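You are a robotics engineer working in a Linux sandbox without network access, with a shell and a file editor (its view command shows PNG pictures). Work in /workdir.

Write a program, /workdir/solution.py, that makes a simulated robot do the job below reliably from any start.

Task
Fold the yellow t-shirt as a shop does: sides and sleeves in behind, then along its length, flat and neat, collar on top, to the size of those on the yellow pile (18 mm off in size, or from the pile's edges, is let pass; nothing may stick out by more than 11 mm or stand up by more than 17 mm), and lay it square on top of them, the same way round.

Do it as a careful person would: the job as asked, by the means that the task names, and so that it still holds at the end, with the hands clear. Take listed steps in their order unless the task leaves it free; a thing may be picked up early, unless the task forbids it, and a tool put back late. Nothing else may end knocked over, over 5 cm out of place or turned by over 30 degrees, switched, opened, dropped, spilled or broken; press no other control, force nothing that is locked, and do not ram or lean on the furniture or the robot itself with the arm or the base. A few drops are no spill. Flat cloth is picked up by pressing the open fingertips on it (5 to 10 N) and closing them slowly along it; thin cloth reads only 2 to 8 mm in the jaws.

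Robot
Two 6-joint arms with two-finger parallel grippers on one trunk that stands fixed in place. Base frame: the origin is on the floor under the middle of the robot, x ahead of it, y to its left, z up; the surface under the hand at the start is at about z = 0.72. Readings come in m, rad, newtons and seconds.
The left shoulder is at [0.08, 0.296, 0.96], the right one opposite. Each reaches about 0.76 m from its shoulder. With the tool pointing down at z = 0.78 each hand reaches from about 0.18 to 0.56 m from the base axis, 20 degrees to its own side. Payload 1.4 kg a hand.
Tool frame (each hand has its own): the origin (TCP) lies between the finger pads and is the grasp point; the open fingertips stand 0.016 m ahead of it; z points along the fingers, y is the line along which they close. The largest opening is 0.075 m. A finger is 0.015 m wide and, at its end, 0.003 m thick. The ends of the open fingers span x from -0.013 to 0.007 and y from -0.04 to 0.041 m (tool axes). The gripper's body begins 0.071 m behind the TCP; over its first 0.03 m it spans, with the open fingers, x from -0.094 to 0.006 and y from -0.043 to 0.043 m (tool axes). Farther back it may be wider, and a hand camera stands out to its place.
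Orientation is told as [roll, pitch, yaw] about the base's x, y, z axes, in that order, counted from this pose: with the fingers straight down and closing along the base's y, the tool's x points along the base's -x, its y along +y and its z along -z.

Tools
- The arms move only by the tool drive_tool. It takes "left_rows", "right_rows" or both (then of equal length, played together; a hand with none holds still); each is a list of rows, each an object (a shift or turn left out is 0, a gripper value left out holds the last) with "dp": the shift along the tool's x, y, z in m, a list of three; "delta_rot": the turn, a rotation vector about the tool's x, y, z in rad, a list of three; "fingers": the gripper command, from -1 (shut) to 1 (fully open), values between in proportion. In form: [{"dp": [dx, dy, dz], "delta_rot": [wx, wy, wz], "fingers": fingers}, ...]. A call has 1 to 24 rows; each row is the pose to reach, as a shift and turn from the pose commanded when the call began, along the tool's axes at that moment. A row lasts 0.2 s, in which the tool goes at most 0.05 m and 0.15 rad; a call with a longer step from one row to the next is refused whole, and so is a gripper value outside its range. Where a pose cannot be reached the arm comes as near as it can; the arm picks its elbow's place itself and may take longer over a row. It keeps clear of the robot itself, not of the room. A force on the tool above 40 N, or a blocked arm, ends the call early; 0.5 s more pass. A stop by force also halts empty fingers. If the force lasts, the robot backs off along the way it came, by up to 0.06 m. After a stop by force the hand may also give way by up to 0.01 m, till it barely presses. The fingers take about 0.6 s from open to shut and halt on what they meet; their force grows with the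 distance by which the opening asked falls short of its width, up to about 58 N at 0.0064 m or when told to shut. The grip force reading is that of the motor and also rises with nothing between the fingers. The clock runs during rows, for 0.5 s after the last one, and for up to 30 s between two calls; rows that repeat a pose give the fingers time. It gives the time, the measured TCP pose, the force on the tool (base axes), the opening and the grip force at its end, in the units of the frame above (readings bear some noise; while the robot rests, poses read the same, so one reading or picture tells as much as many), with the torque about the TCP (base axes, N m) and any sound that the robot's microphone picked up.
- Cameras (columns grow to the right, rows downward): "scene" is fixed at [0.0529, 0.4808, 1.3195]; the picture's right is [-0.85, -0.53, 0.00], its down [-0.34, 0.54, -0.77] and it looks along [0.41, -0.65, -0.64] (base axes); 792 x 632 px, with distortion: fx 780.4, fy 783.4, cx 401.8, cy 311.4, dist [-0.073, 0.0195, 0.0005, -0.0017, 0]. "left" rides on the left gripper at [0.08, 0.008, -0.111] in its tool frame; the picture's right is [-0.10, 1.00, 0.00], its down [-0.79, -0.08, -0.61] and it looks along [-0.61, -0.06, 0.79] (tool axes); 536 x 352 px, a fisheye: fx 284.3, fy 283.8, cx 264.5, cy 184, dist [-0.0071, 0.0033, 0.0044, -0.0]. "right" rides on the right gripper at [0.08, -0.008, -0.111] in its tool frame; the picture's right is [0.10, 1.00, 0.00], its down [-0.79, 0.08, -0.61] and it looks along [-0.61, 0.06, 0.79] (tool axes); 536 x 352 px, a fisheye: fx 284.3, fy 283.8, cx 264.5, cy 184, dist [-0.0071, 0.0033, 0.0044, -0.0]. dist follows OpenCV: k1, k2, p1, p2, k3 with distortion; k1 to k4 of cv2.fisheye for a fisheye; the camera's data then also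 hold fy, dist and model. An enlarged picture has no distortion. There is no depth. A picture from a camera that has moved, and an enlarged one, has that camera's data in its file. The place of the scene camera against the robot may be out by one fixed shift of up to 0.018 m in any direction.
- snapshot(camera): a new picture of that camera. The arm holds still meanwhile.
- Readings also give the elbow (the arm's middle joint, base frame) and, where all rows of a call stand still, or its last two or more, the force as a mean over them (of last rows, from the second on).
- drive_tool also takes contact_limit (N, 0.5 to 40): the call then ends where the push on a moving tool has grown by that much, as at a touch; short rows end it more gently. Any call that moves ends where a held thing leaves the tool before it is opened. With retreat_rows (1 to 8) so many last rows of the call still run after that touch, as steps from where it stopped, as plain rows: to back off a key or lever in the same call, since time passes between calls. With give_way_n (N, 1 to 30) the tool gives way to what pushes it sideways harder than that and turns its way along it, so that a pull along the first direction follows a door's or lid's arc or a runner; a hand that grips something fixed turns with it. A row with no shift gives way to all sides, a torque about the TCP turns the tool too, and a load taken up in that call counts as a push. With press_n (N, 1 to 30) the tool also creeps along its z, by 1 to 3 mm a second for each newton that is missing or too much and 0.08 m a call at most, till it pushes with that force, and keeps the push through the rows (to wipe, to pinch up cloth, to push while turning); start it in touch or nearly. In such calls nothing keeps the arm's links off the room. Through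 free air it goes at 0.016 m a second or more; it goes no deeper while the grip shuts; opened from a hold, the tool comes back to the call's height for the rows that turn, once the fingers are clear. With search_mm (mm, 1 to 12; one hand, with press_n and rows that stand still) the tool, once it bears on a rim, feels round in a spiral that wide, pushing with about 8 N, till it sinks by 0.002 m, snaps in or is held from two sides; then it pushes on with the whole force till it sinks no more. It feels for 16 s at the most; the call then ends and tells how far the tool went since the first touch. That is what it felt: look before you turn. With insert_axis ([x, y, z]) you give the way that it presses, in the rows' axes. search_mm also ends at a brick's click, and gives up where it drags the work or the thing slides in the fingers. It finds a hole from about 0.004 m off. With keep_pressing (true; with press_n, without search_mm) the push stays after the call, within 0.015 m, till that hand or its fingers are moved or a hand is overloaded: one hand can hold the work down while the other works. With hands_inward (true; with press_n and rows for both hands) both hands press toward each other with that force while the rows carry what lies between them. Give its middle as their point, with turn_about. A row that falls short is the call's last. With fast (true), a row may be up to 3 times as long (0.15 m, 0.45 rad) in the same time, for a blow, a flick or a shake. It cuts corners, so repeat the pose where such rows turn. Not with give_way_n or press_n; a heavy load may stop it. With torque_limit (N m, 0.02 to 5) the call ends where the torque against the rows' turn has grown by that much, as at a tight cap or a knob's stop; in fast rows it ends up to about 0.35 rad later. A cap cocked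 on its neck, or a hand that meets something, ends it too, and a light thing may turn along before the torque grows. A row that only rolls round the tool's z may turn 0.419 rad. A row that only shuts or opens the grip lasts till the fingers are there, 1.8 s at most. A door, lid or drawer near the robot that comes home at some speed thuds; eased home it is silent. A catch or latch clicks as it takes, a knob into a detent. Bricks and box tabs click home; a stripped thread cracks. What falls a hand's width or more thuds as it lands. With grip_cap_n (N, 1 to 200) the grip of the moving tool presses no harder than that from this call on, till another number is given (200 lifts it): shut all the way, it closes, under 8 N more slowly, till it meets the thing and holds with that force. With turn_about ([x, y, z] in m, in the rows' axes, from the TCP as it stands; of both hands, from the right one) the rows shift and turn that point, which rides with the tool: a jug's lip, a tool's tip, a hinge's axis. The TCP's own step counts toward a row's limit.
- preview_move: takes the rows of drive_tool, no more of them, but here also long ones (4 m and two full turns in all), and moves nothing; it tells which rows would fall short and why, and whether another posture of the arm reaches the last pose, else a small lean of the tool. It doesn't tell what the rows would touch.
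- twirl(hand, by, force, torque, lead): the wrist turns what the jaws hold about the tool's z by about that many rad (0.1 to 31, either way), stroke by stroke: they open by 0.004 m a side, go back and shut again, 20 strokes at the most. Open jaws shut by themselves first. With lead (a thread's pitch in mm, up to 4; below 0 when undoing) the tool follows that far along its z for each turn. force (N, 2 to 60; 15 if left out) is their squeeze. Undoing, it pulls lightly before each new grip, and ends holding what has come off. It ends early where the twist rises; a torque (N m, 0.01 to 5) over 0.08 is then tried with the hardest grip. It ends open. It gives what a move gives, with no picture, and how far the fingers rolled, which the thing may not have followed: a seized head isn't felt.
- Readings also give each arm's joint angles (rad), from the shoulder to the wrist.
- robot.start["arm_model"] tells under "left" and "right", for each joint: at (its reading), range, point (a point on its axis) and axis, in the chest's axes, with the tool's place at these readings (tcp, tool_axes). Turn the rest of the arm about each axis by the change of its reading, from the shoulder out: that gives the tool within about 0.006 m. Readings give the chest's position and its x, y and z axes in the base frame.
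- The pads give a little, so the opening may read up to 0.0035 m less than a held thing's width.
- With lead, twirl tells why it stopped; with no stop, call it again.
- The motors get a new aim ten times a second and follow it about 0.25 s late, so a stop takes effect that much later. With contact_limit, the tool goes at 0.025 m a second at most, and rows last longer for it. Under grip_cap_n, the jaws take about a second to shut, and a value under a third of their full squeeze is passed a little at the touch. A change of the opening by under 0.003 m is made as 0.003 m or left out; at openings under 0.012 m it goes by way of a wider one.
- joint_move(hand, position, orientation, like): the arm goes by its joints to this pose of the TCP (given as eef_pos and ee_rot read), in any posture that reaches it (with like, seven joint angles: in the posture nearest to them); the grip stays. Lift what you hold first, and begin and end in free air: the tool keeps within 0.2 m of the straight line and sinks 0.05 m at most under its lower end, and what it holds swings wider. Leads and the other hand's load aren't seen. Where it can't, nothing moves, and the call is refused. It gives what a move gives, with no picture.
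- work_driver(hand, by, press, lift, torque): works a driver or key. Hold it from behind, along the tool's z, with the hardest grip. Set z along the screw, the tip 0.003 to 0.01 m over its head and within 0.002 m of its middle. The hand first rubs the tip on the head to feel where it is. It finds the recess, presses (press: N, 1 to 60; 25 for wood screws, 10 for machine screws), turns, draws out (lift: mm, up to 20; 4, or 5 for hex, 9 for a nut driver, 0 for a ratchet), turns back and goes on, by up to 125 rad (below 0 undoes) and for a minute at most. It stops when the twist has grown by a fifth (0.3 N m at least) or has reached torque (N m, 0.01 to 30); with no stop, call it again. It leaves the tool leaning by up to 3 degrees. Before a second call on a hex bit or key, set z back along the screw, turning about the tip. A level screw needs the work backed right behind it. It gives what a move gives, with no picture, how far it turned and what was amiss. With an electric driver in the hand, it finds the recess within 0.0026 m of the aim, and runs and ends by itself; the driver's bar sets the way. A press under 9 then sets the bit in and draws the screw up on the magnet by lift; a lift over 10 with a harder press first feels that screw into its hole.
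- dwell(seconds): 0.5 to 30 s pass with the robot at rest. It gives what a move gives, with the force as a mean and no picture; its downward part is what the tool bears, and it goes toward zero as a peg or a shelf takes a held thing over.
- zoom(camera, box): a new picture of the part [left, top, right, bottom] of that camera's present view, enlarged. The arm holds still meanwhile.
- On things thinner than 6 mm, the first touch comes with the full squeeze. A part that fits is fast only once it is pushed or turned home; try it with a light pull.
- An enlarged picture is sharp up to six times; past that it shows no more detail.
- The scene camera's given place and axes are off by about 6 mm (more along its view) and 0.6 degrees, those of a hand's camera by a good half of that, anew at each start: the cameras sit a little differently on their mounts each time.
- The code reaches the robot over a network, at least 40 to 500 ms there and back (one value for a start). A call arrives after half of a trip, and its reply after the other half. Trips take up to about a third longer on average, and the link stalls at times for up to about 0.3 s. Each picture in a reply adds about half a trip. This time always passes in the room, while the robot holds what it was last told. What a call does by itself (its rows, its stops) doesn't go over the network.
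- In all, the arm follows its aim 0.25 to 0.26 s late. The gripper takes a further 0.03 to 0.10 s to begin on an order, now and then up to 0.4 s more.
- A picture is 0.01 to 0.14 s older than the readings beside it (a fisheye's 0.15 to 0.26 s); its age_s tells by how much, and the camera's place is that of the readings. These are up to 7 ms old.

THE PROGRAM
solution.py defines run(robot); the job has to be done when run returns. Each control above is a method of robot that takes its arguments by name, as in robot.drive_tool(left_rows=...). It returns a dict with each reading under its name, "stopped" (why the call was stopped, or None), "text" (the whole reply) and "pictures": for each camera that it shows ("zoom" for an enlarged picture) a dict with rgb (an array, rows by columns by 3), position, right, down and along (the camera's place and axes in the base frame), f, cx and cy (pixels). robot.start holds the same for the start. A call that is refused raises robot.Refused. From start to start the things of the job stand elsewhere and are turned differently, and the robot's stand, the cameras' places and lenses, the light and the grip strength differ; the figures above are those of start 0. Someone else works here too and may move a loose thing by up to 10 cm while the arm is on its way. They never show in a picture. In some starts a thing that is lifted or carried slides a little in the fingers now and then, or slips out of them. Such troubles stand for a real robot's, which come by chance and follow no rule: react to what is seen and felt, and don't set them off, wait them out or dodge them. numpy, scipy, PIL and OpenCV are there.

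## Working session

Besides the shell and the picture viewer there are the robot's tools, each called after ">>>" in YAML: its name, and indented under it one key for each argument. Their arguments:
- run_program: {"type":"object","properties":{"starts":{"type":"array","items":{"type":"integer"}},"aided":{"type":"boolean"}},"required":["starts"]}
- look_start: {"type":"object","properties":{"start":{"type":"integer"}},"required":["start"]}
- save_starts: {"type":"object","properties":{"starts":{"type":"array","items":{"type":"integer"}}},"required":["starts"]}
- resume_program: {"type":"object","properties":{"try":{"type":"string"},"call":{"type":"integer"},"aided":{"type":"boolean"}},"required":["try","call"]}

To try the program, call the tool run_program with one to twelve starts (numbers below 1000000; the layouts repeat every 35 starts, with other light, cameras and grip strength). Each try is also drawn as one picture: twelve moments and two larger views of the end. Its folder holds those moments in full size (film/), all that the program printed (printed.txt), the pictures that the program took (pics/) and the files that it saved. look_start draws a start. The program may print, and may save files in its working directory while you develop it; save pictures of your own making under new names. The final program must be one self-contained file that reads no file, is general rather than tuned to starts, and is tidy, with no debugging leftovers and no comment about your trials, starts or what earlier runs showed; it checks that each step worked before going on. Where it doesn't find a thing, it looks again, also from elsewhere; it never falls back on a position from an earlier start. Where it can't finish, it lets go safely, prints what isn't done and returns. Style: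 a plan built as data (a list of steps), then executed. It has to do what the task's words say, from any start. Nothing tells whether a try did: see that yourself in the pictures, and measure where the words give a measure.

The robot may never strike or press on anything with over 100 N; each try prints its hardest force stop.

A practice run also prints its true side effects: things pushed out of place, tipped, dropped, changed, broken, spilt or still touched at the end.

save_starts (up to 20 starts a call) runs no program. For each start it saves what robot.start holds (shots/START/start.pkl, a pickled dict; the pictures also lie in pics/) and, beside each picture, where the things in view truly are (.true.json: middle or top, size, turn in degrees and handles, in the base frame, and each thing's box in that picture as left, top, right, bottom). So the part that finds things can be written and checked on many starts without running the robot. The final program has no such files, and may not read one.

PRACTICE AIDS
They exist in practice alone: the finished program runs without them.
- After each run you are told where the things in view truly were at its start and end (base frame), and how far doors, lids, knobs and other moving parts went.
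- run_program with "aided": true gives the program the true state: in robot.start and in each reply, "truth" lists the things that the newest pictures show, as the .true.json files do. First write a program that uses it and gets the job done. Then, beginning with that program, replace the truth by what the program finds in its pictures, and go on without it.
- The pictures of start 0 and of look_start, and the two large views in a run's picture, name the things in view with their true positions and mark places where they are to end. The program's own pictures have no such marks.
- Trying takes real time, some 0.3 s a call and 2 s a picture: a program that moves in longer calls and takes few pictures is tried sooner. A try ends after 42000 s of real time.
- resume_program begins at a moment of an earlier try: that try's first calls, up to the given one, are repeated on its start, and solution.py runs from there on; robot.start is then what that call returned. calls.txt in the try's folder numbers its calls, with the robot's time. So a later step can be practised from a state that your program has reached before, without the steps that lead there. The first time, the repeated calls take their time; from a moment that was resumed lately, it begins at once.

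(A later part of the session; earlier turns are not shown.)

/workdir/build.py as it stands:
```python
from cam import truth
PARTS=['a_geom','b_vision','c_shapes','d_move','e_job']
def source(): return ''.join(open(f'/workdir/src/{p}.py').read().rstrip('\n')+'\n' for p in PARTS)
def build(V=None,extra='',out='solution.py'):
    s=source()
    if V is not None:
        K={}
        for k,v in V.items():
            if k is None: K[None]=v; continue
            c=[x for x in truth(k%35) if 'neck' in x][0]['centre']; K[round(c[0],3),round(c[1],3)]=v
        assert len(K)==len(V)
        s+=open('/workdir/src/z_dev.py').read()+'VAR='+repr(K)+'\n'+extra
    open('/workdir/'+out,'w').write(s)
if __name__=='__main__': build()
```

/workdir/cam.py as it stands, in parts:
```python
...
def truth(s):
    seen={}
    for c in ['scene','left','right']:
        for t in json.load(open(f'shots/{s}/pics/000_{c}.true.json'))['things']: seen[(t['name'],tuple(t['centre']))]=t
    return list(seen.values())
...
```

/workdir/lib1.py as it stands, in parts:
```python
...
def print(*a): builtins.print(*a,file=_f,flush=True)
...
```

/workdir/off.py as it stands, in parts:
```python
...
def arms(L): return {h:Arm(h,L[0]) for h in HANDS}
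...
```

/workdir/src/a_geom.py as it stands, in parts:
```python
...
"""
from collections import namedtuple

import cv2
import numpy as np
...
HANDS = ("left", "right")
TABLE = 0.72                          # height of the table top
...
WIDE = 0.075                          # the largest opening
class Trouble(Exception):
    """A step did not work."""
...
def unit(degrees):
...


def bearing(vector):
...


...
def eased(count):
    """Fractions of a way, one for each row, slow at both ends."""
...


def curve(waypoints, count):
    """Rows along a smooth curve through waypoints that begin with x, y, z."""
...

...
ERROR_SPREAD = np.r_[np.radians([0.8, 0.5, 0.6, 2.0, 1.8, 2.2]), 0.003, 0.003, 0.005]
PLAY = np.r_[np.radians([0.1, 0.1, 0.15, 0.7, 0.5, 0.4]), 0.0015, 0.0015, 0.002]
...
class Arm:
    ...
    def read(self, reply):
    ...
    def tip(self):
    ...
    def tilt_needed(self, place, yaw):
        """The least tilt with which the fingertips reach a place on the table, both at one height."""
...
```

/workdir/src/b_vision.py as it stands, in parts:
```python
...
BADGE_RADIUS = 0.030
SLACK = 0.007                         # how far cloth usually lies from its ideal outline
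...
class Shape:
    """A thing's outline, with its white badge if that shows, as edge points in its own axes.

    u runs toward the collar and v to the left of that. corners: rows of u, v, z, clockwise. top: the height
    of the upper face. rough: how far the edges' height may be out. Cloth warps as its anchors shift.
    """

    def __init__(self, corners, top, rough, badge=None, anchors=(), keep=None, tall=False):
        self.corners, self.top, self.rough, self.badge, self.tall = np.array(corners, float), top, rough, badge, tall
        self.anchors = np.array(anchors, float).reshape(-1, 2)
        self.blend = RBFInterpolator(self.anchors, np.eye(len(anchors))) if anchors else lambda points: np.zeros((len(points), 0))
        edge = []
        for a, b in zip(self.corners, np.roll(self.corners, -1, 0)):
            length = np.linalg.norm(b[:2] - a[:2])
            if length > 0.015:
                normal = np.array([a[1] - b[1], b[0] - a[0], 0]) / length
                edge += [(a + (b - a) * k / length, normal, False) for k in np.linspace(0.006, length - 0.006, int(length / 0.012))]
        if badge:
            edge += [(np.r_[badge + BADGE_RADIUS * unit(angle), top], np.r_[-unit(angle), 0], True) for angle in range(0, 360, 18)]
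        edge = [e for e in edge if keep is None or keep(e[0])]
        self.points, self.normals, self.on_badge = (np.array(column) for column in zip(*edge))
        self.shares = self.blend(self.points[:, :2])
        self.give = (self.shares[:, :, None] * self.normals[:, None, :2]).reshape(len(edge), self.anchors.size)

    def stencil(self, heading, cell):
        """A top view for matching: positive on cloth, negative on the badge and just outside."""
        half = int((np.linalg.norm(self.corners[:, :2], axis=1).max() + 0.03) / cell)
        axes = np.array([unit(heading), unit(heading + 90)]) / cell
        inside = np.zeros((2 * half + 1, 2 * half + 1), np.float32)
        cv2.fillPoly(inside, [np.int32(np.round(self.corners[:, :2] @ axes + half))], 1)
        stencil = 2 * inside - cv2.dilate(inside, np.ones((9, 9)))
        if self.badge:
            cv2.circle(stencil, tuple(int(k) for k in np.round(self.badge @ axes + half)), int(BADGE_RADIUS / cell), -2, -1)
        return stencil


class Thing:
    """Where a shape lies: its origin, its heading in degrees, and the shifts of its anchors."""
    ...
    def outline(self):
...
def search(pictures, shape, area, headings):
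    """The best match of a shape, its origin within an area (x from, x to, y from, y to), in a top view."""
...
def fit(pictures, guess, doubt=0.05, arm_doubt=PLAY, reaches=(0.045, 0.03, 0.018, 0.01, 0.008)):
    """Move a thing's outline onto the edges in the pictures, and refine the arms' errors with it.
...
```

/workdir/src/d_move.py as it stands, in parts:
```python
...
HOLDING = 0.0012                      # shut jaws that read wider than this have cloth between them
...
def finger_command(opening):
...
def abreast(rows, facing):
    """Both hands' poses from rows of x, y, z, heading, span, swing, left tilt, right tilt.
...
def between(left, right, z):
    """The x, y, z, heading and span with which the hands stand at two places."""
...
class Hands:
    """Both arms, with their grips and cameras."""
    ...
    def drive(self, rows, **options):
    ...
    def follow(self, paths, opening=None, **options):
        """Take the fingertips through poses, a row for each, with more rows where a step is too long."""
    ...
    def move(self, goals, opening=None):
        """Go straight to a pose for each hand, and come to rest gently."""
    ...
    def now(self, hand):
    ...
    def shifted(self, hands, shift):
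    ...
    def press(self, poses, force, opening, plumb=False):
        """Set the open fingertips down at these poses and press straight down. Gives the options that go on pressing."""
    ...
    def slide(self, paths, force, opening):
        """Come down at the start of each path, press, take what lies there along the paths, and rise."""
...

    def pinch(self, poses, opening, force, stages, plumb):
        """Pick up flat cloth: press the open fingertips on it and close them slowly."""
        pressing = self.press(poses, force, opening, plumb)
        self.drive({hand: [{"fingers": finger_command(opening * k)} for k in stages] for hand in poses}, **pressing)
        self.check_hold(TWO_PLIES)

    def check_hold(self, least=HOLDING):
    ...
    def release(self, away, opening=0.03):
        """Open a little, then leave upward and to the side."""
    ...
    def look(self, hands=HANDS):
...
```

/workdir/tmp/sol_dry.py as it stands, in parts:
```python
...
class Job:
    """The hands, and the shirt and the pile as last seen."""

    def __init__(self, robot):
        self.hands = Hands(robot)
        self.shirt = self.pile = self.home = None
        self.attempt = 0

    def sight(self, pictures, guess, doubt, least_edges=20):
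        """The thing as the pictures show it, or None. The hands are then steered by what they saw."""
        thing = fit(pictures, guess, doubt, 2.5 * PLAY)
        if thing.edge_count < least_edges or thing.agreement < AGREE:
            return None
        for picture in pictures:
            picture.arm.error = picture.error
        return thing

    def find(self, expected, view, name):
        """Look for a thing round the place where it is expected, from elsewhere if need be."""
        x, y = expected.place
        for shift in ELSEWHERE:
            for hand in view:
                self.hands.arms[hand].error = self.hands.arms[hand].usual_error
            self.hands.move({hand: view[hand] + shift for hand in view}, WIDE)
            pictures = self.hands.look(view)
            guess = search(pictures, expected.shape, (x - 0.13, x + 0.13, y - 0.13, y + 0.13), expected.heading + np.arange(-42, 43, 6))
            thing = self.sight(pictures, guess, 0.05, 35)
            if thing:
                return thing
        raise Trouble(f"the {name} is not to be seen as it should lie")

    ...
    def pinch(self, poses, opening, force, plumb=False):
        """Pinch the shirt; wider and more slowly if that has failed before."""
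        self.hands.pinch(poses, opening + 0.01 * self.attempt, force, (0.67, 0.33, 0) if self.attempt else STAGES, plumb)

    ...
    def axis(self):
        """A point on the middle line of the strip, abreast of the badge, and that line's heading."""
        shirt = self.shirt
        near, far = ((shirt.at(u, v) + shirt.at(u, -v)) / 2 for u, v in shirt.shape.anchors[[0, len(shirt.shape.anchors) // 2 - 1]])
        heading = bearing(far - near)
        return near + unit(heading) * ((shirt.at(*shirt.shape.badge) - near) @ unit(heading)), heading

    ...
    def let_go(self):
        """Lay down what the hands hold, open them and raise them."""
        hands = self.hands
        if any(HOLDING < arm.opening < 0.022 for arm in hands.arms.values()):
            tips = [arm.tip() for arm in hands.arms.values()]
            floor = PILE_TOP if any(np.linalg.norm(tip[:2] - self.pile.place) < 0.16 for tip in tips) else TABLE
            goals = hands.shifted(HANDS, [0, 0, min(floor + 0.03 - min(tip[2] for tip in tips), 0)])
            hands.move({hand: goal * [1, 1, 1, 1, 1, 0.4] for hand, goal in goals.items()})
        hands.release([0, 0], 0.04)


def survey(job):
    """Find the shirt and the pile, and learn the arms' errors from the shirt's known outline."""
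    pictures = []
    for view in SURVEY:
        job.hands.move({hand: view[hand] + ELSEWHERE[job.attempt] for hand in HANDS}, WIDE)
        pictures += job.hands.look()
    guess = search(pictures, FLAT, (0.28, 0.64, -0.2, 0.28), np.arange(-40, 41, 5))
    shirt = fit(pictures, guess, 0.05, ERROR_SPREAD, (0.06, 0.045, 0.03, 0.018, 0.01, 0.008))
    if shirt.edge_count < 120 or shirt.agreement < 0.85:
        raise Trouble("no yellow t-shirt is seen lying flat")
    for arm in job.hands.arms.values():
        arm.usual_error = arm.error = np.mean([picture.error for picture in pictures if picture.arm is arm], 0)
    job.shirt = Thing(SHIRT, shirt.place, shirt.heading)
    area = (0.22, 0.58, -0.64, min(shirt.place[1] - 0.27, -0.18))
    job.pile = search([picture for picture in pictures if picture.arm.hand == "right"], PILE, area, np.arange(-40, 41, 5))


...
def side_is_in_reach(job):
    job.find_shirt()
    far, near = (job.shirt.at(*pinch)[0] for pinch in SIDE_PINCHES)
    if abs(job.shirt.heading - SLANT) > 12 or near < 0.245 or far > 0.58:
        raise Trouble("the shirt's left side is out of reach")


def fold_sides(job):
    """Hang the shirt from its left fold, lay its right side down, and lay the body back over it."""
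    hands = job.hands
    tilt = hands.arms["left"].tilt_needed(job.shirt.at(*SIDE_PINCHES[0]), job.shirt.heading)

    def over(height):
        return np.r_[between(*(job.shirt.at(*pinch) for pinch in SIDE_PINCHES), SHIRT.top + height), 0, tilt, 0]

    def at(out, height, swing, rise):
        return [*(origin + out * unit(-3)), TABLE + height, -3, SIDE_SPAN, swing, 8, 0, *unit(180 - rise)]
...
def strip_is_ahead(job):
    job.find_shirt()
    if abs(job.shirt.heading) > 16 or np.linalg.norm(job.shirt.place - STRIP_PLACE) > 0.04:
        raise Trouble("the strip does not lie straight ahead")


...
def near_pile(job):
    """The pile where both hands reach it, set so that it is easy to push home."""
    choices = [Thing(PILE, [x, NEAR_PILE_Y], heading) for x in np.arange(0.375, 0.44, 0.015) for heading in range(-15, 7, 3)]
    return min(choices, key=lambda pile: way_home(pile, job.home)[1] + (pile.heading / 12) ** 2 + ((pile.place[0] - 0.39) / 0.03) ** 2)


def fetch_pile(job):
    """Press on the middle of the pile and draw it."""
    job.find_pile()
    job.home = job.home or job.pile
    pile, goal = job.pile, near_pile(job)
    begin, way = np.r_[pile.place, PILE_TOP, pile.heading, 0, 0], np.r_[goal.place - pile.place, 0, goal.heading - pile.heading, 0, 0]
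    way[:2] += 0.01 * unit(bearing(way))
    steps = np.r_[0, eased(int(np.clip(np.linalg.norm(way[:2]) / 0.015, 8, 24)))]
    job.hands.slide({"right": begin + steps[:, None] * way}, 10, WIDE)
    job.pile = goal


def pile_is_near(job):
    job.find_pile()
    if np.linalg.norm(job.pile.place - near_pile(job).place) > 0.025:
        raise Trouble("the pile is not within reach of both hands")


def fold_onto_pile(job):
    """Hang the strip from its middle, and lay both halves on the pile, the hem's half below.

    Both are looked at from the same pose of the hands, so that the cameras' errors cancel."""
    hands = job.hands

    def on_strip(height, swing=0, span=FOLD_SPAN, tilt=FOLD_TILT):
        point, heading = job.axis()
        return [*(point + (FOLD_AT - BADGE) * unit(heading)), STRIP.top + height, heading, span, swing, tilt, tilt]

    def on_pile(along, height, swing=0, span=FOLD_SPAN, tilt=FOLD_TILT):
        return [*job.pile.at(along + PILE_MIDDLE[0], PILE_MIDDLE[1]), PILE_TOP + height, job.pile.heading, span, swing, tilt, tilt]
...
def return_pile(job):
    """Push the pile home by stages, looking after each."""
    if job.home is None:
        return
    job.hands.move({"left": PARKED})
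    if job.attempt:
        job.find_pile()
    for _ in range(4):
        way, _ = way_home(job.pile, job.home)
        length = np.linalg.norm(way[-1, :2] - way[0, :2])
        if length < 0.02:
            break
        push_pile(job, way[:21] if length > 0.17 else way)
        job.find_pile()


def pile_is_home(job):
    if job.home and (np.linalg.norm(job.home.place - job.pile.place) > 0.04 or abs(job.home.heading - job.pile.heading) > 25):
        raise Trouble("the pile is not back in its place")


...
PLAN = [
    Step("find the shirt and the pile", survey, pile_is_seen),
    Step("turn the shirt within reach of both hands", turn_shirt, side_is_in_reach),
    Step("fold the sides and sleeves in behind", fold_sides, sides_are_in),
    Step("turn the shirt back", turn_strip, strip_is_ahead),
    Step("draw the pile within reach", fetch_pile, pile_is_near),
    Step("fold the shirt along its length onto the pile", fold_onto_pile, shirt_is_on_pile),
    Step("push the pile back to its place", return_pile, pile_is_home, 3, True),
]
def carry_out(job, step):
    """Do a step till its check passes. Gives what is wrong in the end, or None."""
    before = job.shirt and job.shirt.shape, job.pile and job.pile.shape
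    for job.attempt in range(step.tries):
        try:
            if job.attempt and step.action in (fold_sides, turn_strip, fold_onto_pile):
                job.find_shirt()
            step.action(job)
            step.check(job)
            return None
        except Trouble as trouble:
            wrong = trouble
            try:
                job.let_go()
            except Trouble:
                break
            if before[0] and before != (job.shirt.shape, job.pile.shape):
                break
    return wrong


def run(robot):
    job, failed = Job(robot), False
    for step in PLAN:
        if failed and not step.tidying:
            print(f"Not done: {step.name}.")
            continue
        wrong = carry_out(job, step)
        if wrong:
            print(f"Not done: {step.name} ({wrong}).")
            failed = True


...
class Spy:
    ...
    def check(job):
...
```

```bash
cd /workdir && cp -r src old/src028b && cat > src/e_job.py <<'EOF'


# ---------------------------------------------------------------- the job

TRIES = 3
TOLERANCE = 0.018                     # how far the folded shirt's edges may lie from the pile's
AGREEMENT = 0.6                       # the share of an outline that has to match the pictures
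SURVEY = [{"left": [0.28, 0.20, 0.975, -10, 0, 0], "right": [0.28, -0.30, 0.975, -10, 0, 0]},
          {"left": [0.28, 0.20, 0.975, -35, 0, 0], "right": [0.28, -0.15, 0.975, 25, 0, 0]}]
ELSEWHERE = np.array([[0, 0, 0, 0, 0, 0], [0.03, 0.04, 0.05, 15, 0, 0], [-0.02, -0.04, 0.07, -15, -8, 0]])
PARKED = [0.32, 0.30, 0.96, -20, 0, 0]

SLANT = 53                            # the heading at which both hands reach the shirt's left side
SIDE_PINCHES = [(0.208, 0.100), (HEM + 0.025, 0.108)]     # on the left fold, at the shoulder and at the hem
SIDE_SPAN = 0.428
SIDE_FOLD_X, SIDE_END = 0.405, -0.018  # where the shirt is hung up, and how far beyond that the hands let go
STRIP_PLACE = np.array([0.44, 0.125])

NEAR_PILE_Y = -0.21
FOLD_AT = -0.01                       # where the strip is pinched, along its length
FOLD_SPAN, FOLD_OPENING = 0.135, 0.05
FOLD_TILT, HANG_TILT = 24, 24         # the hands tilt further while the strip hangs, which keeps its sides shut
FOLD_VIEW = dict(height=0.13, span=0.17, tilt=22)
LAY = [(0.127, 0.29, 45), (0.122, 0.235, 42), (-0.008, 0.125, 33),     # along the pile, height above it, swing
       (-0.078, 0.055, 26), (-0.106, 0.024, 24), (-0.118, 0.016, 24)]

PUSH_ANGLE = -85.5                    # from the pile's heading to a push square on its left side
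FRICTION_RADIUS = 0.094               # how far from its middle the pile's weight bears, on average
PUSHES = np.array([(length, length * rate) for length in np.r_[0, np.arange(0.03, 0.19, 0.015)] for rate in range(-450, 451, 50)])


class Job:
    """The hands, and the shirt and the pile as last seen."""

    def __init__(self, robot):
        self.hands = Hands(robot)
        self.shirt = self.pile = None
        self.home = None              # the pile where it stood before it was touched
        self.bare_pile = None         # the pile where it stood to take the shirt
        self.attempt = 0

    def sight(self, pictures, guess, doubt, least_edges):
        """The thing as the pictures show it, or None. The hands are then steered by what they saw."""
        thing = fit(pictures, guess, doubt, 2.5 * PLAY)
        if thing.edge_count < least_edges or thing.agreement < AGREEMENT:
            return None
        for picture in pictures:
            picture.arm.error = picture.error
        return thing

    def find(self, expected, view):
        """Look for a thing round the place where it is expected, from elsewhere if need be."""
        x, y = expected.place
        for shift in ELSEWHERE:
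            for hand in view:
                self.hands.arms[hand].error = self.hands.arms[hand].usual_error
            self.hands.move({hand: view[hand] + shift for hand in view}, WIDE)
            pictures = self.hands.look(view)
            guess = search(pictures, expected.shape, (x - 0.13, x + 0.13, y - 0.13, y + 0.13), expected.heading + np.arange(-42, 43, 6))
            thing = self.sight(pictures, guess, 0.05, 35)
            if thing:
                return thing
        raise Trouble(f"the {expected.shape.name} is not to be seen")

    def find_shirt(self):
        y = self.shirt.place[1]
        self.shirt = self.find(self.shirt, {"left": [0.30, y + 0.17, 0.965, -15, 0, 0], "right": [0.28, min(y - 0.17, -0.1), 0.965, 22, 0, 0]})

    def find_pile(self):
        self.pile = self.find(self.pile, {"right": [*self.pile.at(-0.05, 0), self.pile.shape.top + 0.19, self.pile.heading, 0, 0]})

    def look_again(self, thing, hands=HANDS):
        """A thing as the hands see it from where they are, just before they touch it."""
        seen = self.sight(self.hands.look(hands), thing, 0.03, 20)
        if not seen:
            raise Trouble(f"the {thing.shape.name} no longer lies where it was seen")
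        return seen

    def pinch(self, poses, opening, force, plumb=False):
        """Pinch the shirt; wider and more slowly if that has failed before."""
        self.hands.pinch(poses, opening + 0.01 * self.attempt, force, 3 if self.attempt else 2, plumb)

    def turn(self, place, heading, points, yaw, opening, delay):
        """Slide the shirt to a new place and heading, a hand on each of two points; a delay over 1 holds the shift back."""
        shirt, count = self.shirt, int(np.clip(abs(heading - self.shirt.heading) / 4.4, 10, 22))
        paths = {hand: [] for hand in HANDS}
        for k in np.r_[0, eased(count)]:
            stage = Thing(shirt.shape, shirt.place + (place - shirt.place) * k ** delay, shirt.heading + (heading - shirt.heading) * k, shirt.warp)
            for hand, point in zip(HANDS, np.array(points) * (1 + 0.01 * k)):
                tilt = self.hands.arms[hand].tilt_needed(stage.at(*point), stage.heading + yaw) if shirt.shape is STRIP else 0
                paths[hand].append([*stage.at(*point), shirt.shape.top, stage.heading + yaw, tilt, 0])
        self.hands.slide({hand: np.array(path) for hand, path in paths.items()}, 5, opening)
        self.shirt = Thing(shirt.shape, place, heading)

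    def strip_axis(self):
        """A point on the middle line of the strip, abreast of the badge, and that line's heading."""
        shirt = self.shirt
        near, far = ((shirt.at(u, v) + shirt.at(u, -v)) / 2 for u, v in (STRIP_SIDE[0], STRIP_SIDE[-1]))
        heading = bearing(far - near)
        return near + unit(heading) * ((shirt.at(*STRIP.badge) - near) @ unit(heading)), heading

    def pile_left(self):
        return max(self.pile.at(u, WIDTH / 2 + 0.008)[1] for u in (-LENGTH / 2, LENGTH / 2))

    def let_go(self):
        """Lay down what the hands hold, open them and raise them."""
        hands = self.hands
        if any(HOLDING < arm.opening < 0.022 for arm in hands.arms.values()):
            tips = [arm.tip() for arm in hands.arms.values()]
            floor = PILE_TOP if any(np.linalg.norm(tip[:2] - self.pile.place) < 0.16 for tip in tips) else TABLE
            goals = hands.shifted(HANDS, [0, 0, min(floor + 0.03 - min(tip[2] for tip in tips), 0)])
            with suppress(Trouble):
                hands.move({hand: goal * [1, 1, 1, 1, 0.6, 0.4] for hand, goal in goals.items()})
        with suppress(Trouble):
            hands.release([0, 0], 0.04)


# ---------------------------------------------------------------- the steps

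def survey(job):
    """Find the shirt and the pile, and learn the arms' errors from the shirt's known outline."""
    pictures = []
    for view in SURVEY:
        job.hands.move({hand: view[hand] + ELSEWHERE[job.attempt] for hand in HANDS}, WIDE)
        pictures += job.hands.look()
    guess = search(pictures, FLAT, (0.28, 0.64, -0.2, 0.28), np.arange(-40, 41, 5))
    shirt = fit(pictures, guess, 0.05, ERROR_SPREAD, (0.06, 0.045, 0.03, 0.018, 0.01, 0.008))
    if shirt.edge_count < 120 or shirt.agreement < 0.85:
        raise Trouble("no yellow t-shirt is seen lying flat")
    for arm in job.hands.arms.values():
        arm.usual_error = arm.error = np.mean([picture.error for picture in pictures if picture.arm is arm], 0)
    job.shirt = Thing(SHIRT, shirt.place, shirt.heading)
    area = (0.22, 0.58, -0.64, min(shirt.place[1] - 0.27, -0.18))
    job.pile = search([picture for picture in pictures if picture.arm.hand == "right"], PILE, area, np.arange(-40, 41, 5))


def pile_is_seen(job):
    job.find_pile()


def turn_shirt(job):
    job.find_shirt()
    shirt = job.shirt
    room = 0 if job.attempt else np.clip(job.pile_left() + 0.315 - shirt.place[1], 0, 0.03)
    sleeve = np.clip(0.61 - shirt.at(0, 0.17)[0], 0.07, 0.1)
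    job.turn(np.array([0.495, shirt.place[1] + room]), SLANT, [(sleeve, 0.17), (-0.14, -0.115)], -40, 0.05, 0.8)


def side_is_in_reach(job):
    job.find_shirt()
    far, near = (job.shirt.at(*pinch)[0] for pinch in SIDE_PINCHES)
    if abs(job.shirt.heading - SLANT) > 12 or near < 0.245 or far > 0.58:
        raise Trouble("the shirt's left side is out of reach")


def fold_sides(job):
    """Hang the shirt from its left fold, lay its right side down, and lay the body back over it."""
    if job.attempt:
        job.find_shirt()
    hands = job.hands
    tilt = hands.arms["left"].tilt_needed(job.shirt.at(*SIDE_PINCHES[0]), job.shirt.heading)

    def over(height):
        return np.r_[between(*(job.shirt.at(*pinch) for pinch in SIDE_PINCHES), SHIRT.top + height), 0, tilt, 0]

    def at(out, height, swing, rise):
        """A row for abreast, and the direction in which a hand gives out more cloth there."""
        return [*(origin + out * unit(-3)), TABLE + height, -3, SIDE_SPAN, swing, 8, 0, *unit(180 - rise)]

    for height in 0.08, 0.03:
        hands.move(abreast(over(height), facing=False))
        job.shirt = job.look_again(job.shirt)
    job.pinch(abreast(over(0), facing=False), 0.035, 7)
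    begin = np.r_[over(0), 0, 0]
    origin = np.array([SIDE_FOLD_X, max(job.pile_left() + 0.275, min(0.03, job.shirt.place[1] + 0.04))])
    lifted = [*(begin[:2] + [0.012, -0.008]), TABLE + 0.08, begin[3] + 2, SIDE_SPAN, 7, tilt, 0, 0, 0]
    swung = [*((begin[:2] + origin) / 2 + [0.02, 0]), TABLE + 0.27, (begin[3] - 3) / 2, SIDE_SPAN, 26, tilt / 2 + 8, 4, 0, 0]
    hanging, spread = at(0, 0.41, 46, 90), at(0.19, 0.2, 36, 90)
    for waypoints, count in [
            ([begin, lifted], 4),
            ([lifted, swung, hanging], 13),
            ([hanging, at(0.02, 0.37, 44, 90), spread], 10),
            ([spread, at(SIDE_END + 0.118, 0.118, 27, 45), at(SIDE_END + 0.022, 0.035, 25, 10), at(SIDE_END, 0.014, 25, 0)], 12)]:
        rows = curve(waypoints, count)
        paths = abreast(rows[:, :8], facing=False)
        for hand, (_, v) in zip(HANDS, SIDE_PINCHES):
            paths[hand][:, [0, 2]] += 2 * (v - 0.095) * rows[:, 8:]
        hands.carry(paths)
    hands.release([-0.02, 0])
    job.shirt = Thing(STRIP, origin + (SIDE_END + 0.093) * unit(-3), 88)


def sides_are_in(job):
    job.find_shirt()


def turn_strip(job):
    if job.attempt:
        job.find_shirt()
    job.turn(STRIP_PLACE, -3, [(0.115, 0.06), (-0.105, -0.06)], -45, WIDE, 2)


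def strip_is_ahead(job):
    job.find_shirt()
    if abs(job.shirt.heading) > 16 or np.linalg.norm(job.shirt.place - STRIP_PLACE) > 0.04:
        raise Trouble("the strip does not lie straight ahead")


def way_home(pile, home):
    """The two side pushes, each a length and a turn, that take the pile home best, and how poor that way is."""
    length, turn = PUSHES.T
    effort = 0.7 * (length > 0) + turn ** 2 / np.maximum(length, 0.01) / 1e4
    first = length * unit(pile.heading + turn / 2 + PUSH_ANGLE)
    second = length * unit(pile.heading + turn[:, None] + turn / 2 + PUSH_ANGLE)
    miss = (pile.place - home.place)[:, None, None] + first[:, :, None] + second
    askew = pile.heading - home.heading + turn[:, None] + turn
    costs = (miss ** 2).sum(0) / 0.013 ** 2 + (askew / 7) ** 2 + effort[:, None] + effort
    pushes = PUSHES[list(np.unravel_index(costs.argmin(), costs.shape))]
    return [push for push in pushes if push[0]], costs.min()


def near_pile(home):
    """The pile where both hands reach it, set so that it is easy to push home."""
    choices = [Thing(PILE, [x, NEAR_PILE_Y], heading) for x in np.arange(0.375, 0.44, 0.015) for heading in range(-15, 7, 3)]
    return min(choices, key=lambda pile: way_home(pile, home)[1] + (pile.heading / 12) ** 2 + ((pile.place[0] - 0.39) / 0.03) ** 2)


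def fetch_pile(job):
    """Press on the middle of the pile and draw it."""
    job.find_pile()
    job.hands.move({"right": [*job.pile.at(-0.02, 0), PILE_TOP + 0.09, job.pile.heading, 0, 0]})
    pile = job.look_again(job.pile, ["right"])
    job.home = job.home or pile
    goal = near_pile(job.home)
    begin, way = np.r_[pile.place, PILE_TOP, pile.heading, 0, 0], np.r_[goal.place - pile.place, 0, goal.heading - pile.heading, 0, 0]
    way[:2] += 0.01 * unit(bearing(way))
    steps = np.r_[0, eased(int(np.clip(np.linalg.norm(way[:2]) / 0.015, 8, 24)))]
    job.hands.slide({"right": begin + steps[:, None] * way}, 10, WIDE)
    job.pile = goal


def pile_is_near(job):
    job.find_pile()
    job.bare_pile = job.pile
    if np.linalg.norm(job.pile.place - near_pile(job.home).place) > 0.025:
        raise Trouble("the pile is not within reach of both hands")


def fold_onto_pile(job):
    """Hang the strip from its middle, and lay both halves on the pile, the hem's half below.

    Both are looked at from the same pose of the hands, so that the cameras' errors cancel."""
    if job.attempt:
        job.find_shirt()
        pile_is_near(job)
    hands = job.hands

    def on_strip(height, swing=0, span=FOLD_SPAN, tilt=FOLD_TILT):
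        point, heading = job.strip_axis()
        return [*(point + (FOLD_AT - BADGE) * unit(heading)), STRIP.top + height, heading, span, swing, tilt, tilt]

    def on_pile(along, height, swing=0, span=FOLD_SPAN, tilt=FOLD_TILT):
        return [*job.pile.at(along + PILE_MIDDLE[0], PILE_MIDDLE[1]), PILE_TOP + height, job.pile.heading, span, swing, tilt, tilt]

    def carry(waypoints, count):
        hands.carry(abreast(curve(waypoints, count), facing=True))

    hands.move(abreast(on_pile(-0.03, **FOLD_VIEW), facing=True), FOLD_OPENING)
    job.pile = job.look_again(job.pile)
    errors_at_pile = [arm.error for arm in hands.arms.values()]
    hands.move(abreast(on_strip(**FOLD_VIEW), facing=True))
    job.shirt = job.look_again(job.shirt)
    hands.move(abreast(on_strip(0.04), facing=True))
    job.pinch(abreast(on_strip(0), facing=True), FOLD_OPENING, 12, plumb=True)
    tilt = FOLD_TILT + HANG_TILT
    lifted = on_strip(0.07, 4, tilt=FOLD_TILT + HANG_TILT / 4)
    hanging = np.add(on_strip(0.32, 32, tilt=tilt), [0.03, -0.06, 0, (job.pile.heading - job.shirt.heading) / 2, 0, 0, 0, 0])
    lay = [on_pile(along, height, swing, tilt=FOLD_TILT + HANG_TILT * min(height / 0.125, 1)) for along, height, swing in LAY]
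    carry([on_strip(0), lifted], 4)
    for arm, error in zip(hands.arms.values(), errors_at_pile):
        arm.error = error
    carry([lifted, on_strip(0.16, 12, tilt=tilt), hanging, lay[0]], 17)
    carry(lay[:3], 10)
    carry(lay[2:], 10)
    hands.release(-0.012 * unit(job.pile.heading), 0.04)
    job.pile = Thing(ON_PILE, job.bare_pile.at(*PILE_MIDDLE), job.bare_pile.heading)
    hands.move({"left": PARKED, "right": [*job.pile.at(-0.05, -0.06), 0.98, job.pile.heading + 20, 0, 0]}, WIDE)


def shirt_is_on_pile(job):
    """Each edge of the folded shirt lies on the pile's, as far as the camera can tell."""
    aim = job.pile
    job.find_pile()
    corners = both_sides(PACKET_SIDE)
    shifts = np.array([job.pile.at(*corner) - aim.at(*corner) for corner in corners])
    off = max(abs((shifts[i] + shifts[i - 1]) @ unit(aim.heading + 90 * i)) / 2 for i in range(4))
    if off > TOLERANCE + SLACK:
        raise Trouble(f"an edge of the folded shirt lies {off * 1000:.0f} mm from the pile's")


def push_pile(job, length, turn):
    """Push on the lowest shirt's left side with both fingertips, off its middle as far as the turn needs."""
    hands, pile = job.hands, job.pile
    offset = np.clip(-np.radians(turn) / length * FRICTION_RADIUS ** 2, -0.04, 0.04)

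    def pushed(k):
        return Thing(pile.shape, pile.place + k * length * unit(pile.heading + k * turn / 2 + PUSH_ANGLE), pile.heading + k * turn)

    def beside(stage, gap=0.0, height=0.013 + 0.002 * job.attempt):
        yaw = stage.heading + PUSH_ANGLE + 180
        return [*(stage.place + (WIDTH / 2 + gap) * unit(yaw) + offset * unit(yaw - 90)), TABLE + height, yaw, -15, 0]

    hands.move({"right": beside(pile, 0.04, 0.15)}, WIDE)
    hands.move({"right": beside(pile, 0.04)})
    job.pile = pushed(1)
    try:
        steps = eased(4 + int(max(length / 0.012, abs(turn) / 3)))
        hands.follow({"right": [beside(pile, gap) for gap in (0.034, 0.022, 0.01)] + [beside(pushed(k)) for k in steps]})
    finally:
        here = hands.now("right")
        hands.follow({"right": curve([here + np.r_[back * unit(here[3]), up, 0, 0, 0] for back, up in ((0, 0), (0.03, 0.01), (0.04, 0.14))], 7)})


def return_pile(job):
    """Push the pile home by stages, looking after each."""
    if not job.home:
        return
    job.hands.move({"left": PARKED})
    if job.attempt or job.pile.shape is PILE:
        job.find_pile()
    for _ in range(4):
        pushes, _ = way_home(job.pile, job.home)
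        if not pushes:
            break
        push_pile(job, *pushes[0])
        job.find_pile()


def pile_is_home(job):
    if job.home and (np.linalg.norm(job.home.place - job.pile.place) > 0.04 or abs(job.home.heading - job.pile.heading) > 25):
        raise Trouble("the pile is not back in its place")


# ---------------------------------------------------------------- the plan
# once: the step cannot be done over when its moves have run through. always: it is done even after a failure.

Step = namedtuple("Step", "name action check once always", defaults=(False, False))

PLAN = [
    Step("find the shirt and the pile", survey, pile_is_seen),
    Step("turn the shirt within reach of both hands", turn_shirt, side_is_in_reach),
    Step("fold the sides and sleeves in behind", fold_sides, sides_are_in, once=True),
    Step("turn the shirt back", turn_strip, strip_is_ahead),
    Step("draw the pile within reach", fetch_pile, pile_is_near),
    Step("fold the shirt along its length, square on the pile", fold_onto_pile, shirt_is_on_pile, once=True),
    Step("push the pile back to its place", return_pile, pile_is_home, always=True),
]


def carry_out(job, step):
    """Do a step till its check passes. Gives what is wrong in the end, or None."""
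    for job.attempt in range(TRIES):
        ran_through = False
        try:
            step.action(job)
            ran_through = True
            step.check(job)
            return None
        except Trouble as trouble:
            wrong = trouble
        if not ran_through:
            job.let_go()
        elif step.once:
            break
    return wrong


def run(robot):
    job, failed = Job(robot), False
    for step in PLAN:
        if failed and not step.always:
            print(f"Not done: {step.name}.")
        elif wrong := carry_out(job, step):
            print(f"Not done: {step.name} ({wrong}).")
            failed = True
EOF
python - <<'EOF'
import re
def sub(f,a,b):
    s=open(f).read(); assert s.count(a)==1,(f,a,s.count(a)); open(f,'w').write(s.replace(a,b))
sub('src/a_geom.py','from collections import namedtuple\n','from collections import namedtuple\nfrom contextlib import suppress\n')
sub('src/b_vision.py','''    of the upper face. rough: how far the edges' height may be out. Cloth warps as its anchors shift.
    """

    def __init__(self, corners, top, rough, badge=None, anchors=(), keep=None, tall=False):
        self.corners, self.top, self.rough, self.badge, self.tall = np.array(corners, float), top, rough, badge, tall
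''','''    of the upper face. rough: how far the edges' height may be out. Cloth warps as its anchors shift.
    """

    def __init__(self, name, corners, top, rough, badge, anchors=(), tall=False):
        self.name, self.top, self.rough, self.badge, self.tall = name, top, rough, badge, tall
        self.corners = np.array(corners, float)
''')
sub('src/b_vision.py','''"""A thing's outline, with its white badge if that shows, as edge points in its own axes.''','''"""A thing's outline and its white badge, as edge points in its own axes.''')
sub('src/b_vision.py','''        if badge:
            edge += [(np.r_[badge + BADGE_RADIUS * unit(angle), top], np.r_[-unit(angle), 0], True) for angle in range(0, 360, 18)]
        edge = [e for e in edge if keep is None or keep(e[0])]
''','''        edge += [(np.r_[badge + BADGE_RADIUS * unit(angle), top], np.r_[-unit(angle), 0], True) for angle in range(0, 360, 18)]
''')
sub('src/b_vision.py','''        if self.badge:
            cv2.circle(''','''        cv2.circle(''')
sub('src/d_move.py','''    def pinch(self, poses, opening, force, stages, plumb):
        """Pick up flat cloth: press the open fingertips on it and close them slowly."""
        pressing = self.press(poses, force, opening, plumb)
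        self.drive({hand: [{"fingers": finger_command(opening * k)} for k in stages] for hand in poses}, **pressing)
''','''    def pinch(self, poses, opening, force, stages, plumb):
        """Pick up flat cloth: press the open fingertips on it and close them slowly, in so many stages."""
        pressing = self.press(poses, force, opening, plumb)
        rows = [{"fingers": finger_command(width)} for width in np.linspace(opening, 0, stages + 1)[1:]]
        self.drive({hand: rows for hand in poses}, **pressing)
''')
EOF
cat > src/c_shapes.py <<'EOF'


# ---------------------------------------------------------------- the shirts

HEM, SHOULDER, NECK, BADGE = -0.2435, 0.231, 0.2435, 0.1165     # places along the flat shirt, from its middle
WIDTH, LENGTH, PILE_TOP = 0.215, 0.244, TABLE + 0.058            # of the folded shirts on the pile
PILE_MIDDLE = (0.005, -0.005)                                    # where the top shirt lies in the pile's outline
COLLAR = [(NECK, 0.071), (0.257, 0.059), (0.2465, 0.038), (0.242, 0.015)]
OPEN_SIDE = [(HEM, 0.184), (0.0515, 0.185), (0.0385, 0.222), (0.1395, 0.286), (0.2155, 0.150)]
STRIP_SIDE = [(HEM, 0.096), (0, 0.101), (SHOULDER, 0.106)]       # the strip is the shirt with its sides folded in
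PACKET_SIDE = [(-0.122, 0.098), (0.105, 0.11)]                   # the packet is the strip folded along its length
PILE_OUTLINE = [(-0.106, 0.090), (-0.052, 0.098), (0.024, 0.103), (0.090, 0.103), (0.123, 0.072), (0.120, -0.050), (0.113, -0.090),
                (0.090, -0.112), (0.0, -0.112), (-0.050, -0.108), (-0.110, -0.099), (-0.114, -0.040), (-0.110, 0.045)]


def both_sides(left, *height):
    return [(u, v, *height) for u, v in left] + [(u, -v, *height) for u, v in reversed(left)]


FLAT = Shape("flat shirt", both_sides(OPEN_SIDE + COLLAR, TABLE + 0.0035), TABLE + 0.006, 0.002, (BADGE, 0))
SHIRT = Shape("open shirt", FLAT.corners, FLAT.top, 0.002, FLAT.badge,
              both_sides([(HEM, 0.184), (0.05, 0.185), (0.14, 0.286)]) + [(NECK, 0)])
STRIP = Shape("shirt with its sides in", both_sides(STRIP_SIDE + COLLAR, TABLE + 0.010), TABLE + 0.013, 0.004, FLAT.badge,
              both_sides(STRIP_SIDE) + [FLAT.badge])
PILE = Shape("pile", [(u, v, TABLE + 0.048) for u, v in PILE_OUTLINE], TABLE + 0.053, 0.003, (-0.014, 0.003), tall=True)
ON_PILE = Shape("folded shirt on the pile", both_sides(PACKET_SIDE + [(0.122, 0.075)], PILE_TOP + 0.012), PILE_TOP + 0.025, 0.004, (-0.01, 0),
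                both_sides(PACKET_SIDE) + [(-0.01, 0)], tall=True)
EOF
cat dry.py; python --version
```

```text
"""kinematic dry run of solution.py, with rendered stand-in pictures taken from the job's own belief"""
import pickle,numpy as np,sys,os,time
from scipy.spatial.transform import Rotation as Rot
from cam import truth
def dry(start,path='/workdir/solution.py',verbose=False):
    T=truth(start); os.chdir('/workdir/tmp'); G={}; exec(open(path).read(),G); R0=G['TOOL_DOWN']
    class Fake:
        class Refused(Exception): pass
        def __init__(s):
            s.start=pickle.load(open(f'/workdir/shots/{start}/start.pkl','rb')); s.start['truth']=T; s.st={k:v for k,v in s.start.items() if k not in('pictures','arm_model')}
            s.A={h:G['Arm'](h,s.start) for h in('left','right')}; s.worst=[]
        def drive_tool(s,**a):
            n=None
            for h in('left','right'):
                rows=a.get(h+'_rows')
                if not rows: continue
                assert 1<=len(rows)<=24 and n in(None,len(rows)); n=len(rows); A=s.A[h]; q=A.joints
                p=np.array(s.st[h+'_eef_pos']);R=Rot.from_euler('xyz',s.st[h+'_ee_rot']).as_matrix()@R0; lp=np.zeros(3);lw=np.zeros(3)
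                for r in rows:
                    dp=np.array(r.get('dp',[0,0,0.]));w=np.array(r.get('delta_rot',[0,0,0.]))
                    if np.linalg.norm(dp-lp)>.05 or max(np.linalg.norm(w-lw),(Rot.from_rotvec(lw).inv()*Rot.from_rotvec(w)).magnitude())>.15: print('!!! step too long',h,np.linalg.norm(dp-lp),np.linalg.norm(w-lw))
                    lp,lw=dp,w
                    if 'fingers' in r: assert -1<=r['fingers']<=1; s.st[h+'_opening']=max((r['fingers']+1)/2*.075,.003)
                    R1=R@Rot.from_rotvec(w).as_matrix(); tip=p+R@dp+R1[:,2]*.016; q=A.inverse(tip,R1,q); t1,R2,_=A.forward(q)
                    if np.linalg.norm(t1-tip)>.002: print('  short',h,np.round(tip,3),round(np.linalg.norm(t1-tip)*1e3))
                s.st[h+'_eef_pos']=list(p+R@dp); s.st[h+'_ee_rot']=list(Rot.from_matrix(R1@R0).as_euler('xyz')); j=np.zeros(7); j[G['JOINTS']]=q; s.st[h+'_joint angles']=list(j); A.read(s.st)
            s.st['clock']+=.2*n+.5
            return {**s.st,'stopped':None,'text':''}
        def dwell(s,seconds): s.st['clock']+=seconds; return {**s.st,'stopped':None,'text':''}
        def snapshot(s,camera): s.st['clock']+=.17; return {**s.st,'pictures':{camera:s.start['pictures'][camera]},'truth':None}
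    sh=next(t for t in T if 'neck' in t); c=np.array(sh['own_corners'])[:,:2]; o=(c[0]+c[1])/2; hd=G['bearing'](np.array(sh['neck'][:2])-o)
    pl=max((t for t in T if t['name'].startswith('folded')),key=lambda t:t['centre'][2],default={'centre':[.45,-.54,.77],'yaw':-80}); Thing=G['Thing']; seen=set()
    def search(pictures,shape,area,headings):
        if shape not in seen and shape is G['FLAT']: seen.add(shape); return Thing(shape,o-G['unit'](hd)*G['HEM'],hd)
        if shape not in seen and shape is G['PILE']: seen.add(shape); return Thing(shape,pl['centre'][:2],pl['yaw']+90)
        return Thing(shape,[(area[0]+area[1])/2,(area[2]+area[3])/2],np.mean(headings))
    def fit(pictures,guess,*a,**k): guess.edge_count,guess.agreement=300,1.; return guess
    G['search']=search; G['_fit0' if '_fit0' in G else 'fit']=fit
    F=Fake(); t0=time.process_time(); G['run'](F); print(start,'clock',round(F.st['clock']),'cpu',round(time.process_time()-t0,1)); os.chdir('/workdir')
if __name__=='__main__':
    for s in sys.argv[1:]: dry(int(s))
Python 3.13.15
```

```bash
cd /workdir && cat > pl2.py <<'EOF'
from build import *
import numpy as np,time
exec(source())
for s in range(35):
    T=[t for t in truth(s) if t['name'].startswith('folded')]
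    if not T: continue
    t=max(T,key=lambda t:t['centre'][2]); home=Thing(PILE,t['centre'][:2],t['yaw']+90); t0=time.time(); p=near_pile(home); dt=time.time()-t0
    txt=f"{s} home {home.place} {home.heading} near {p.place.round(3)} {p.heading} "
    for _ in range(4):
        P,c=way_home(p,home)
        if not P: break
        l,tu=P[0]; txt+=f' ({l*1e3:.0f},{tu:.0f})'; p=Thing(PILE,p.place+l*unit(p.heading+tu/2+PUSH_ANGLE),p.heading+tu)
    print(txt,'end',((p.place-home.place)*1e3).round(),round(p.heading-home.heading),round(dt,2))
EOF
python pl2.py
```

```text
0 home [ 0.345 -0.345] -3.0 near [ 0.375 -0.21 ] -6.0  (60,-15) (75,15) end [9. 2.] -3 0.17
1 home [ 0.438 -0.461] -5.0 near [ 0.39 -0.21] 3.0  (75,11) (180,-18) end [-0.  1.] 1 0.16
2 home [ 0.418 -0.409] -5.0 near [ 0.405 -0.21 ] 0.0  (105,0) (90,-4) end [-1.  4.] 0 0.16
3 home [ 0.475 -0.548] 2.0 near [ 0.405 -0.21 ] 3.0  (165,8) (180,-9) end [-2. -0.] 0 0.16
4 home [ 0.31  -0.403] 0.0 near [ 0.375 -0.21 ] -9.0  (105,-26) (105,32) end [ 6. -8.] -4 0.17
5 home [ 0.328 -0.399] 14.0 near [ 0.375 -0.21 ] -9.0  (90,-27) (105,47) end [ 5. -1.] -3 0.17
6 home [ 0.469 -0.378] 5.0 near [ 0.405 -0.21 ] 6.0  (90,18) (90,-18) end [-4. -2.] 1 0.17
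7 home [ 0.405 -0.291] -6.0 near [ 0.405 -0.21 ] -3.0  (75,-4) end [-0.  6.] -1 0.17
8 home [ 0.352 -0.369] 3.0 near [ 0.375 -0.21 ] -6.0  (75,-15) (90,22) end [ 3. -5.] -2 0.17
10 home [ 0.416 -0.48 ] -1.0 near [ 0.39 -0.21] -3.0  (150,8) (120,-6) end [0. 1.] 0 0.17
11 home [ 0.359 -0.447] -1.0 near [ 0.375 -0.21 ] 0.0  (150,-15) (90,14) end [ 2. -3.] 0 0.16
12 home [ 0.442 -0.472] 9.0 near [ 0.39 -0.21] 0.0  (180,9) (90,0) end [-3. -3.] 0 0.17
13 home [ 0.343 -0.514] 14.0 near [ 0.375 -0.21 ] -3.0  (150,-22) (150,38) end [1. 6.] -2 0.16
14 home [ 0.336 -0.34 ] -2.0 near [ 0.375 -0.21 ] -9.0  (60,-18) (75,22) end [10. -2.] -2 0.17
15 home [ 0.333 -0.498] -2.0 near [ 0.375 -0.21 ] -3.0  (120,-18) (165,16) end [3. 6.] -2 0.16
16 home [ 0.355 -0.312] 16.0 near [ 0.375 -0.21 ] -9.0  (45,-7) (60,27) end [16. -3.] -5 0.17
17 home [ 0.325 -0.448] -4.0 near [ 0.375 -0.21 ] -6.0  (135,-20) (105,21) end [2. 3.] -1 0.17
18 home [ 0.326 -0.405] -4.0 near [ 0.375 -0.21 ] -6.0  (90,-22) (105,21) end [5. 5.] -4 0.17
19 home [ 0.347 -0.449] 14.0 near [ 0.375 -0.21 ] -6.0  (120,-18) (120,36) end [3. 1.] -2 0.17
20 home [ 0.366 -0.451] 2.0 near [ 0.375 -0.21 ] -3.0  (165,-8) (75,11) end [-0.  1.] -2 0.17
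21 home [ 0.433 -0.379] 3.0 near [ 0.405 -0.21 ] 3.0  (165,0) end [-6.  5.] 0 0.17
22 home [ 0.315 -0.384] -10.0 near [ 0.375 -0.21 ] -9.0  (90,-22) (90,18) end [8. 2.] -4 0.17
23 home [ 0.354 -0.401] 11.0 near [ 0.375 -0.21 ] -6.0  (120,-12) (75,26) end [ 5. -3.] -3 0.17
24 home [ 0.357 -0.349] -14.0 near [ 0.375 -0.21 ] -3.0  (135,-14) end [6. 5.] -2 0.17
25 home [ 0.365 -0.403] 8.0 near [ 0.375 -0.21 ] -6.0  (120,-6) (75,19) end [ 3. -2.] -1 0.18
26 home [ 0.483 -0.343] 4.0 near [ 0.42 -0.21] 6.0  (75,22) (75,-22) end [-7. -6.] 2 0.18
27 home [ 0.383 -0.418] -3.0 near [ 0.39 -0.21] -3.0  (120,-6) (90,4) end [ 0. -2.] -2 0.18
28 home [ 0.314 -0.41 ] -6.0 near [ 0.375 -0.21 ] -6.0  (90,-27) (120,24) end [ 4. -2.] -3 0.17
30 home [ 0.396 -0.445] -16.0 near [ 0.39 -0.21] 0.0  (135,0) (105,-16) end [-2. -4.] 0 0.18
31 home [ 0.37  -0.311] -5.0 near [ 0.375 -0.21 ] -6.0  (105,0) end [ 2. -4.] -1 0.18
32 home [ 0.321 -0.368] -7.0 near [ 0.375 -0.21 ] -9.0  (75,-22) (90,22) end [ 9. -1.] -2 0.19
33 home [ 0.353 -0.329] 3.0 near [ 0.375 -0.21 ] -6.0  (60,-12) (60,18) end [ 9. -0.] -3 0.19
34 home [ 0.316 -0.333] -6.0 near [ 0.375 -0.21 ] -12.0  (75,-26) (60,27) end [12. -3.] -5 0.17
```

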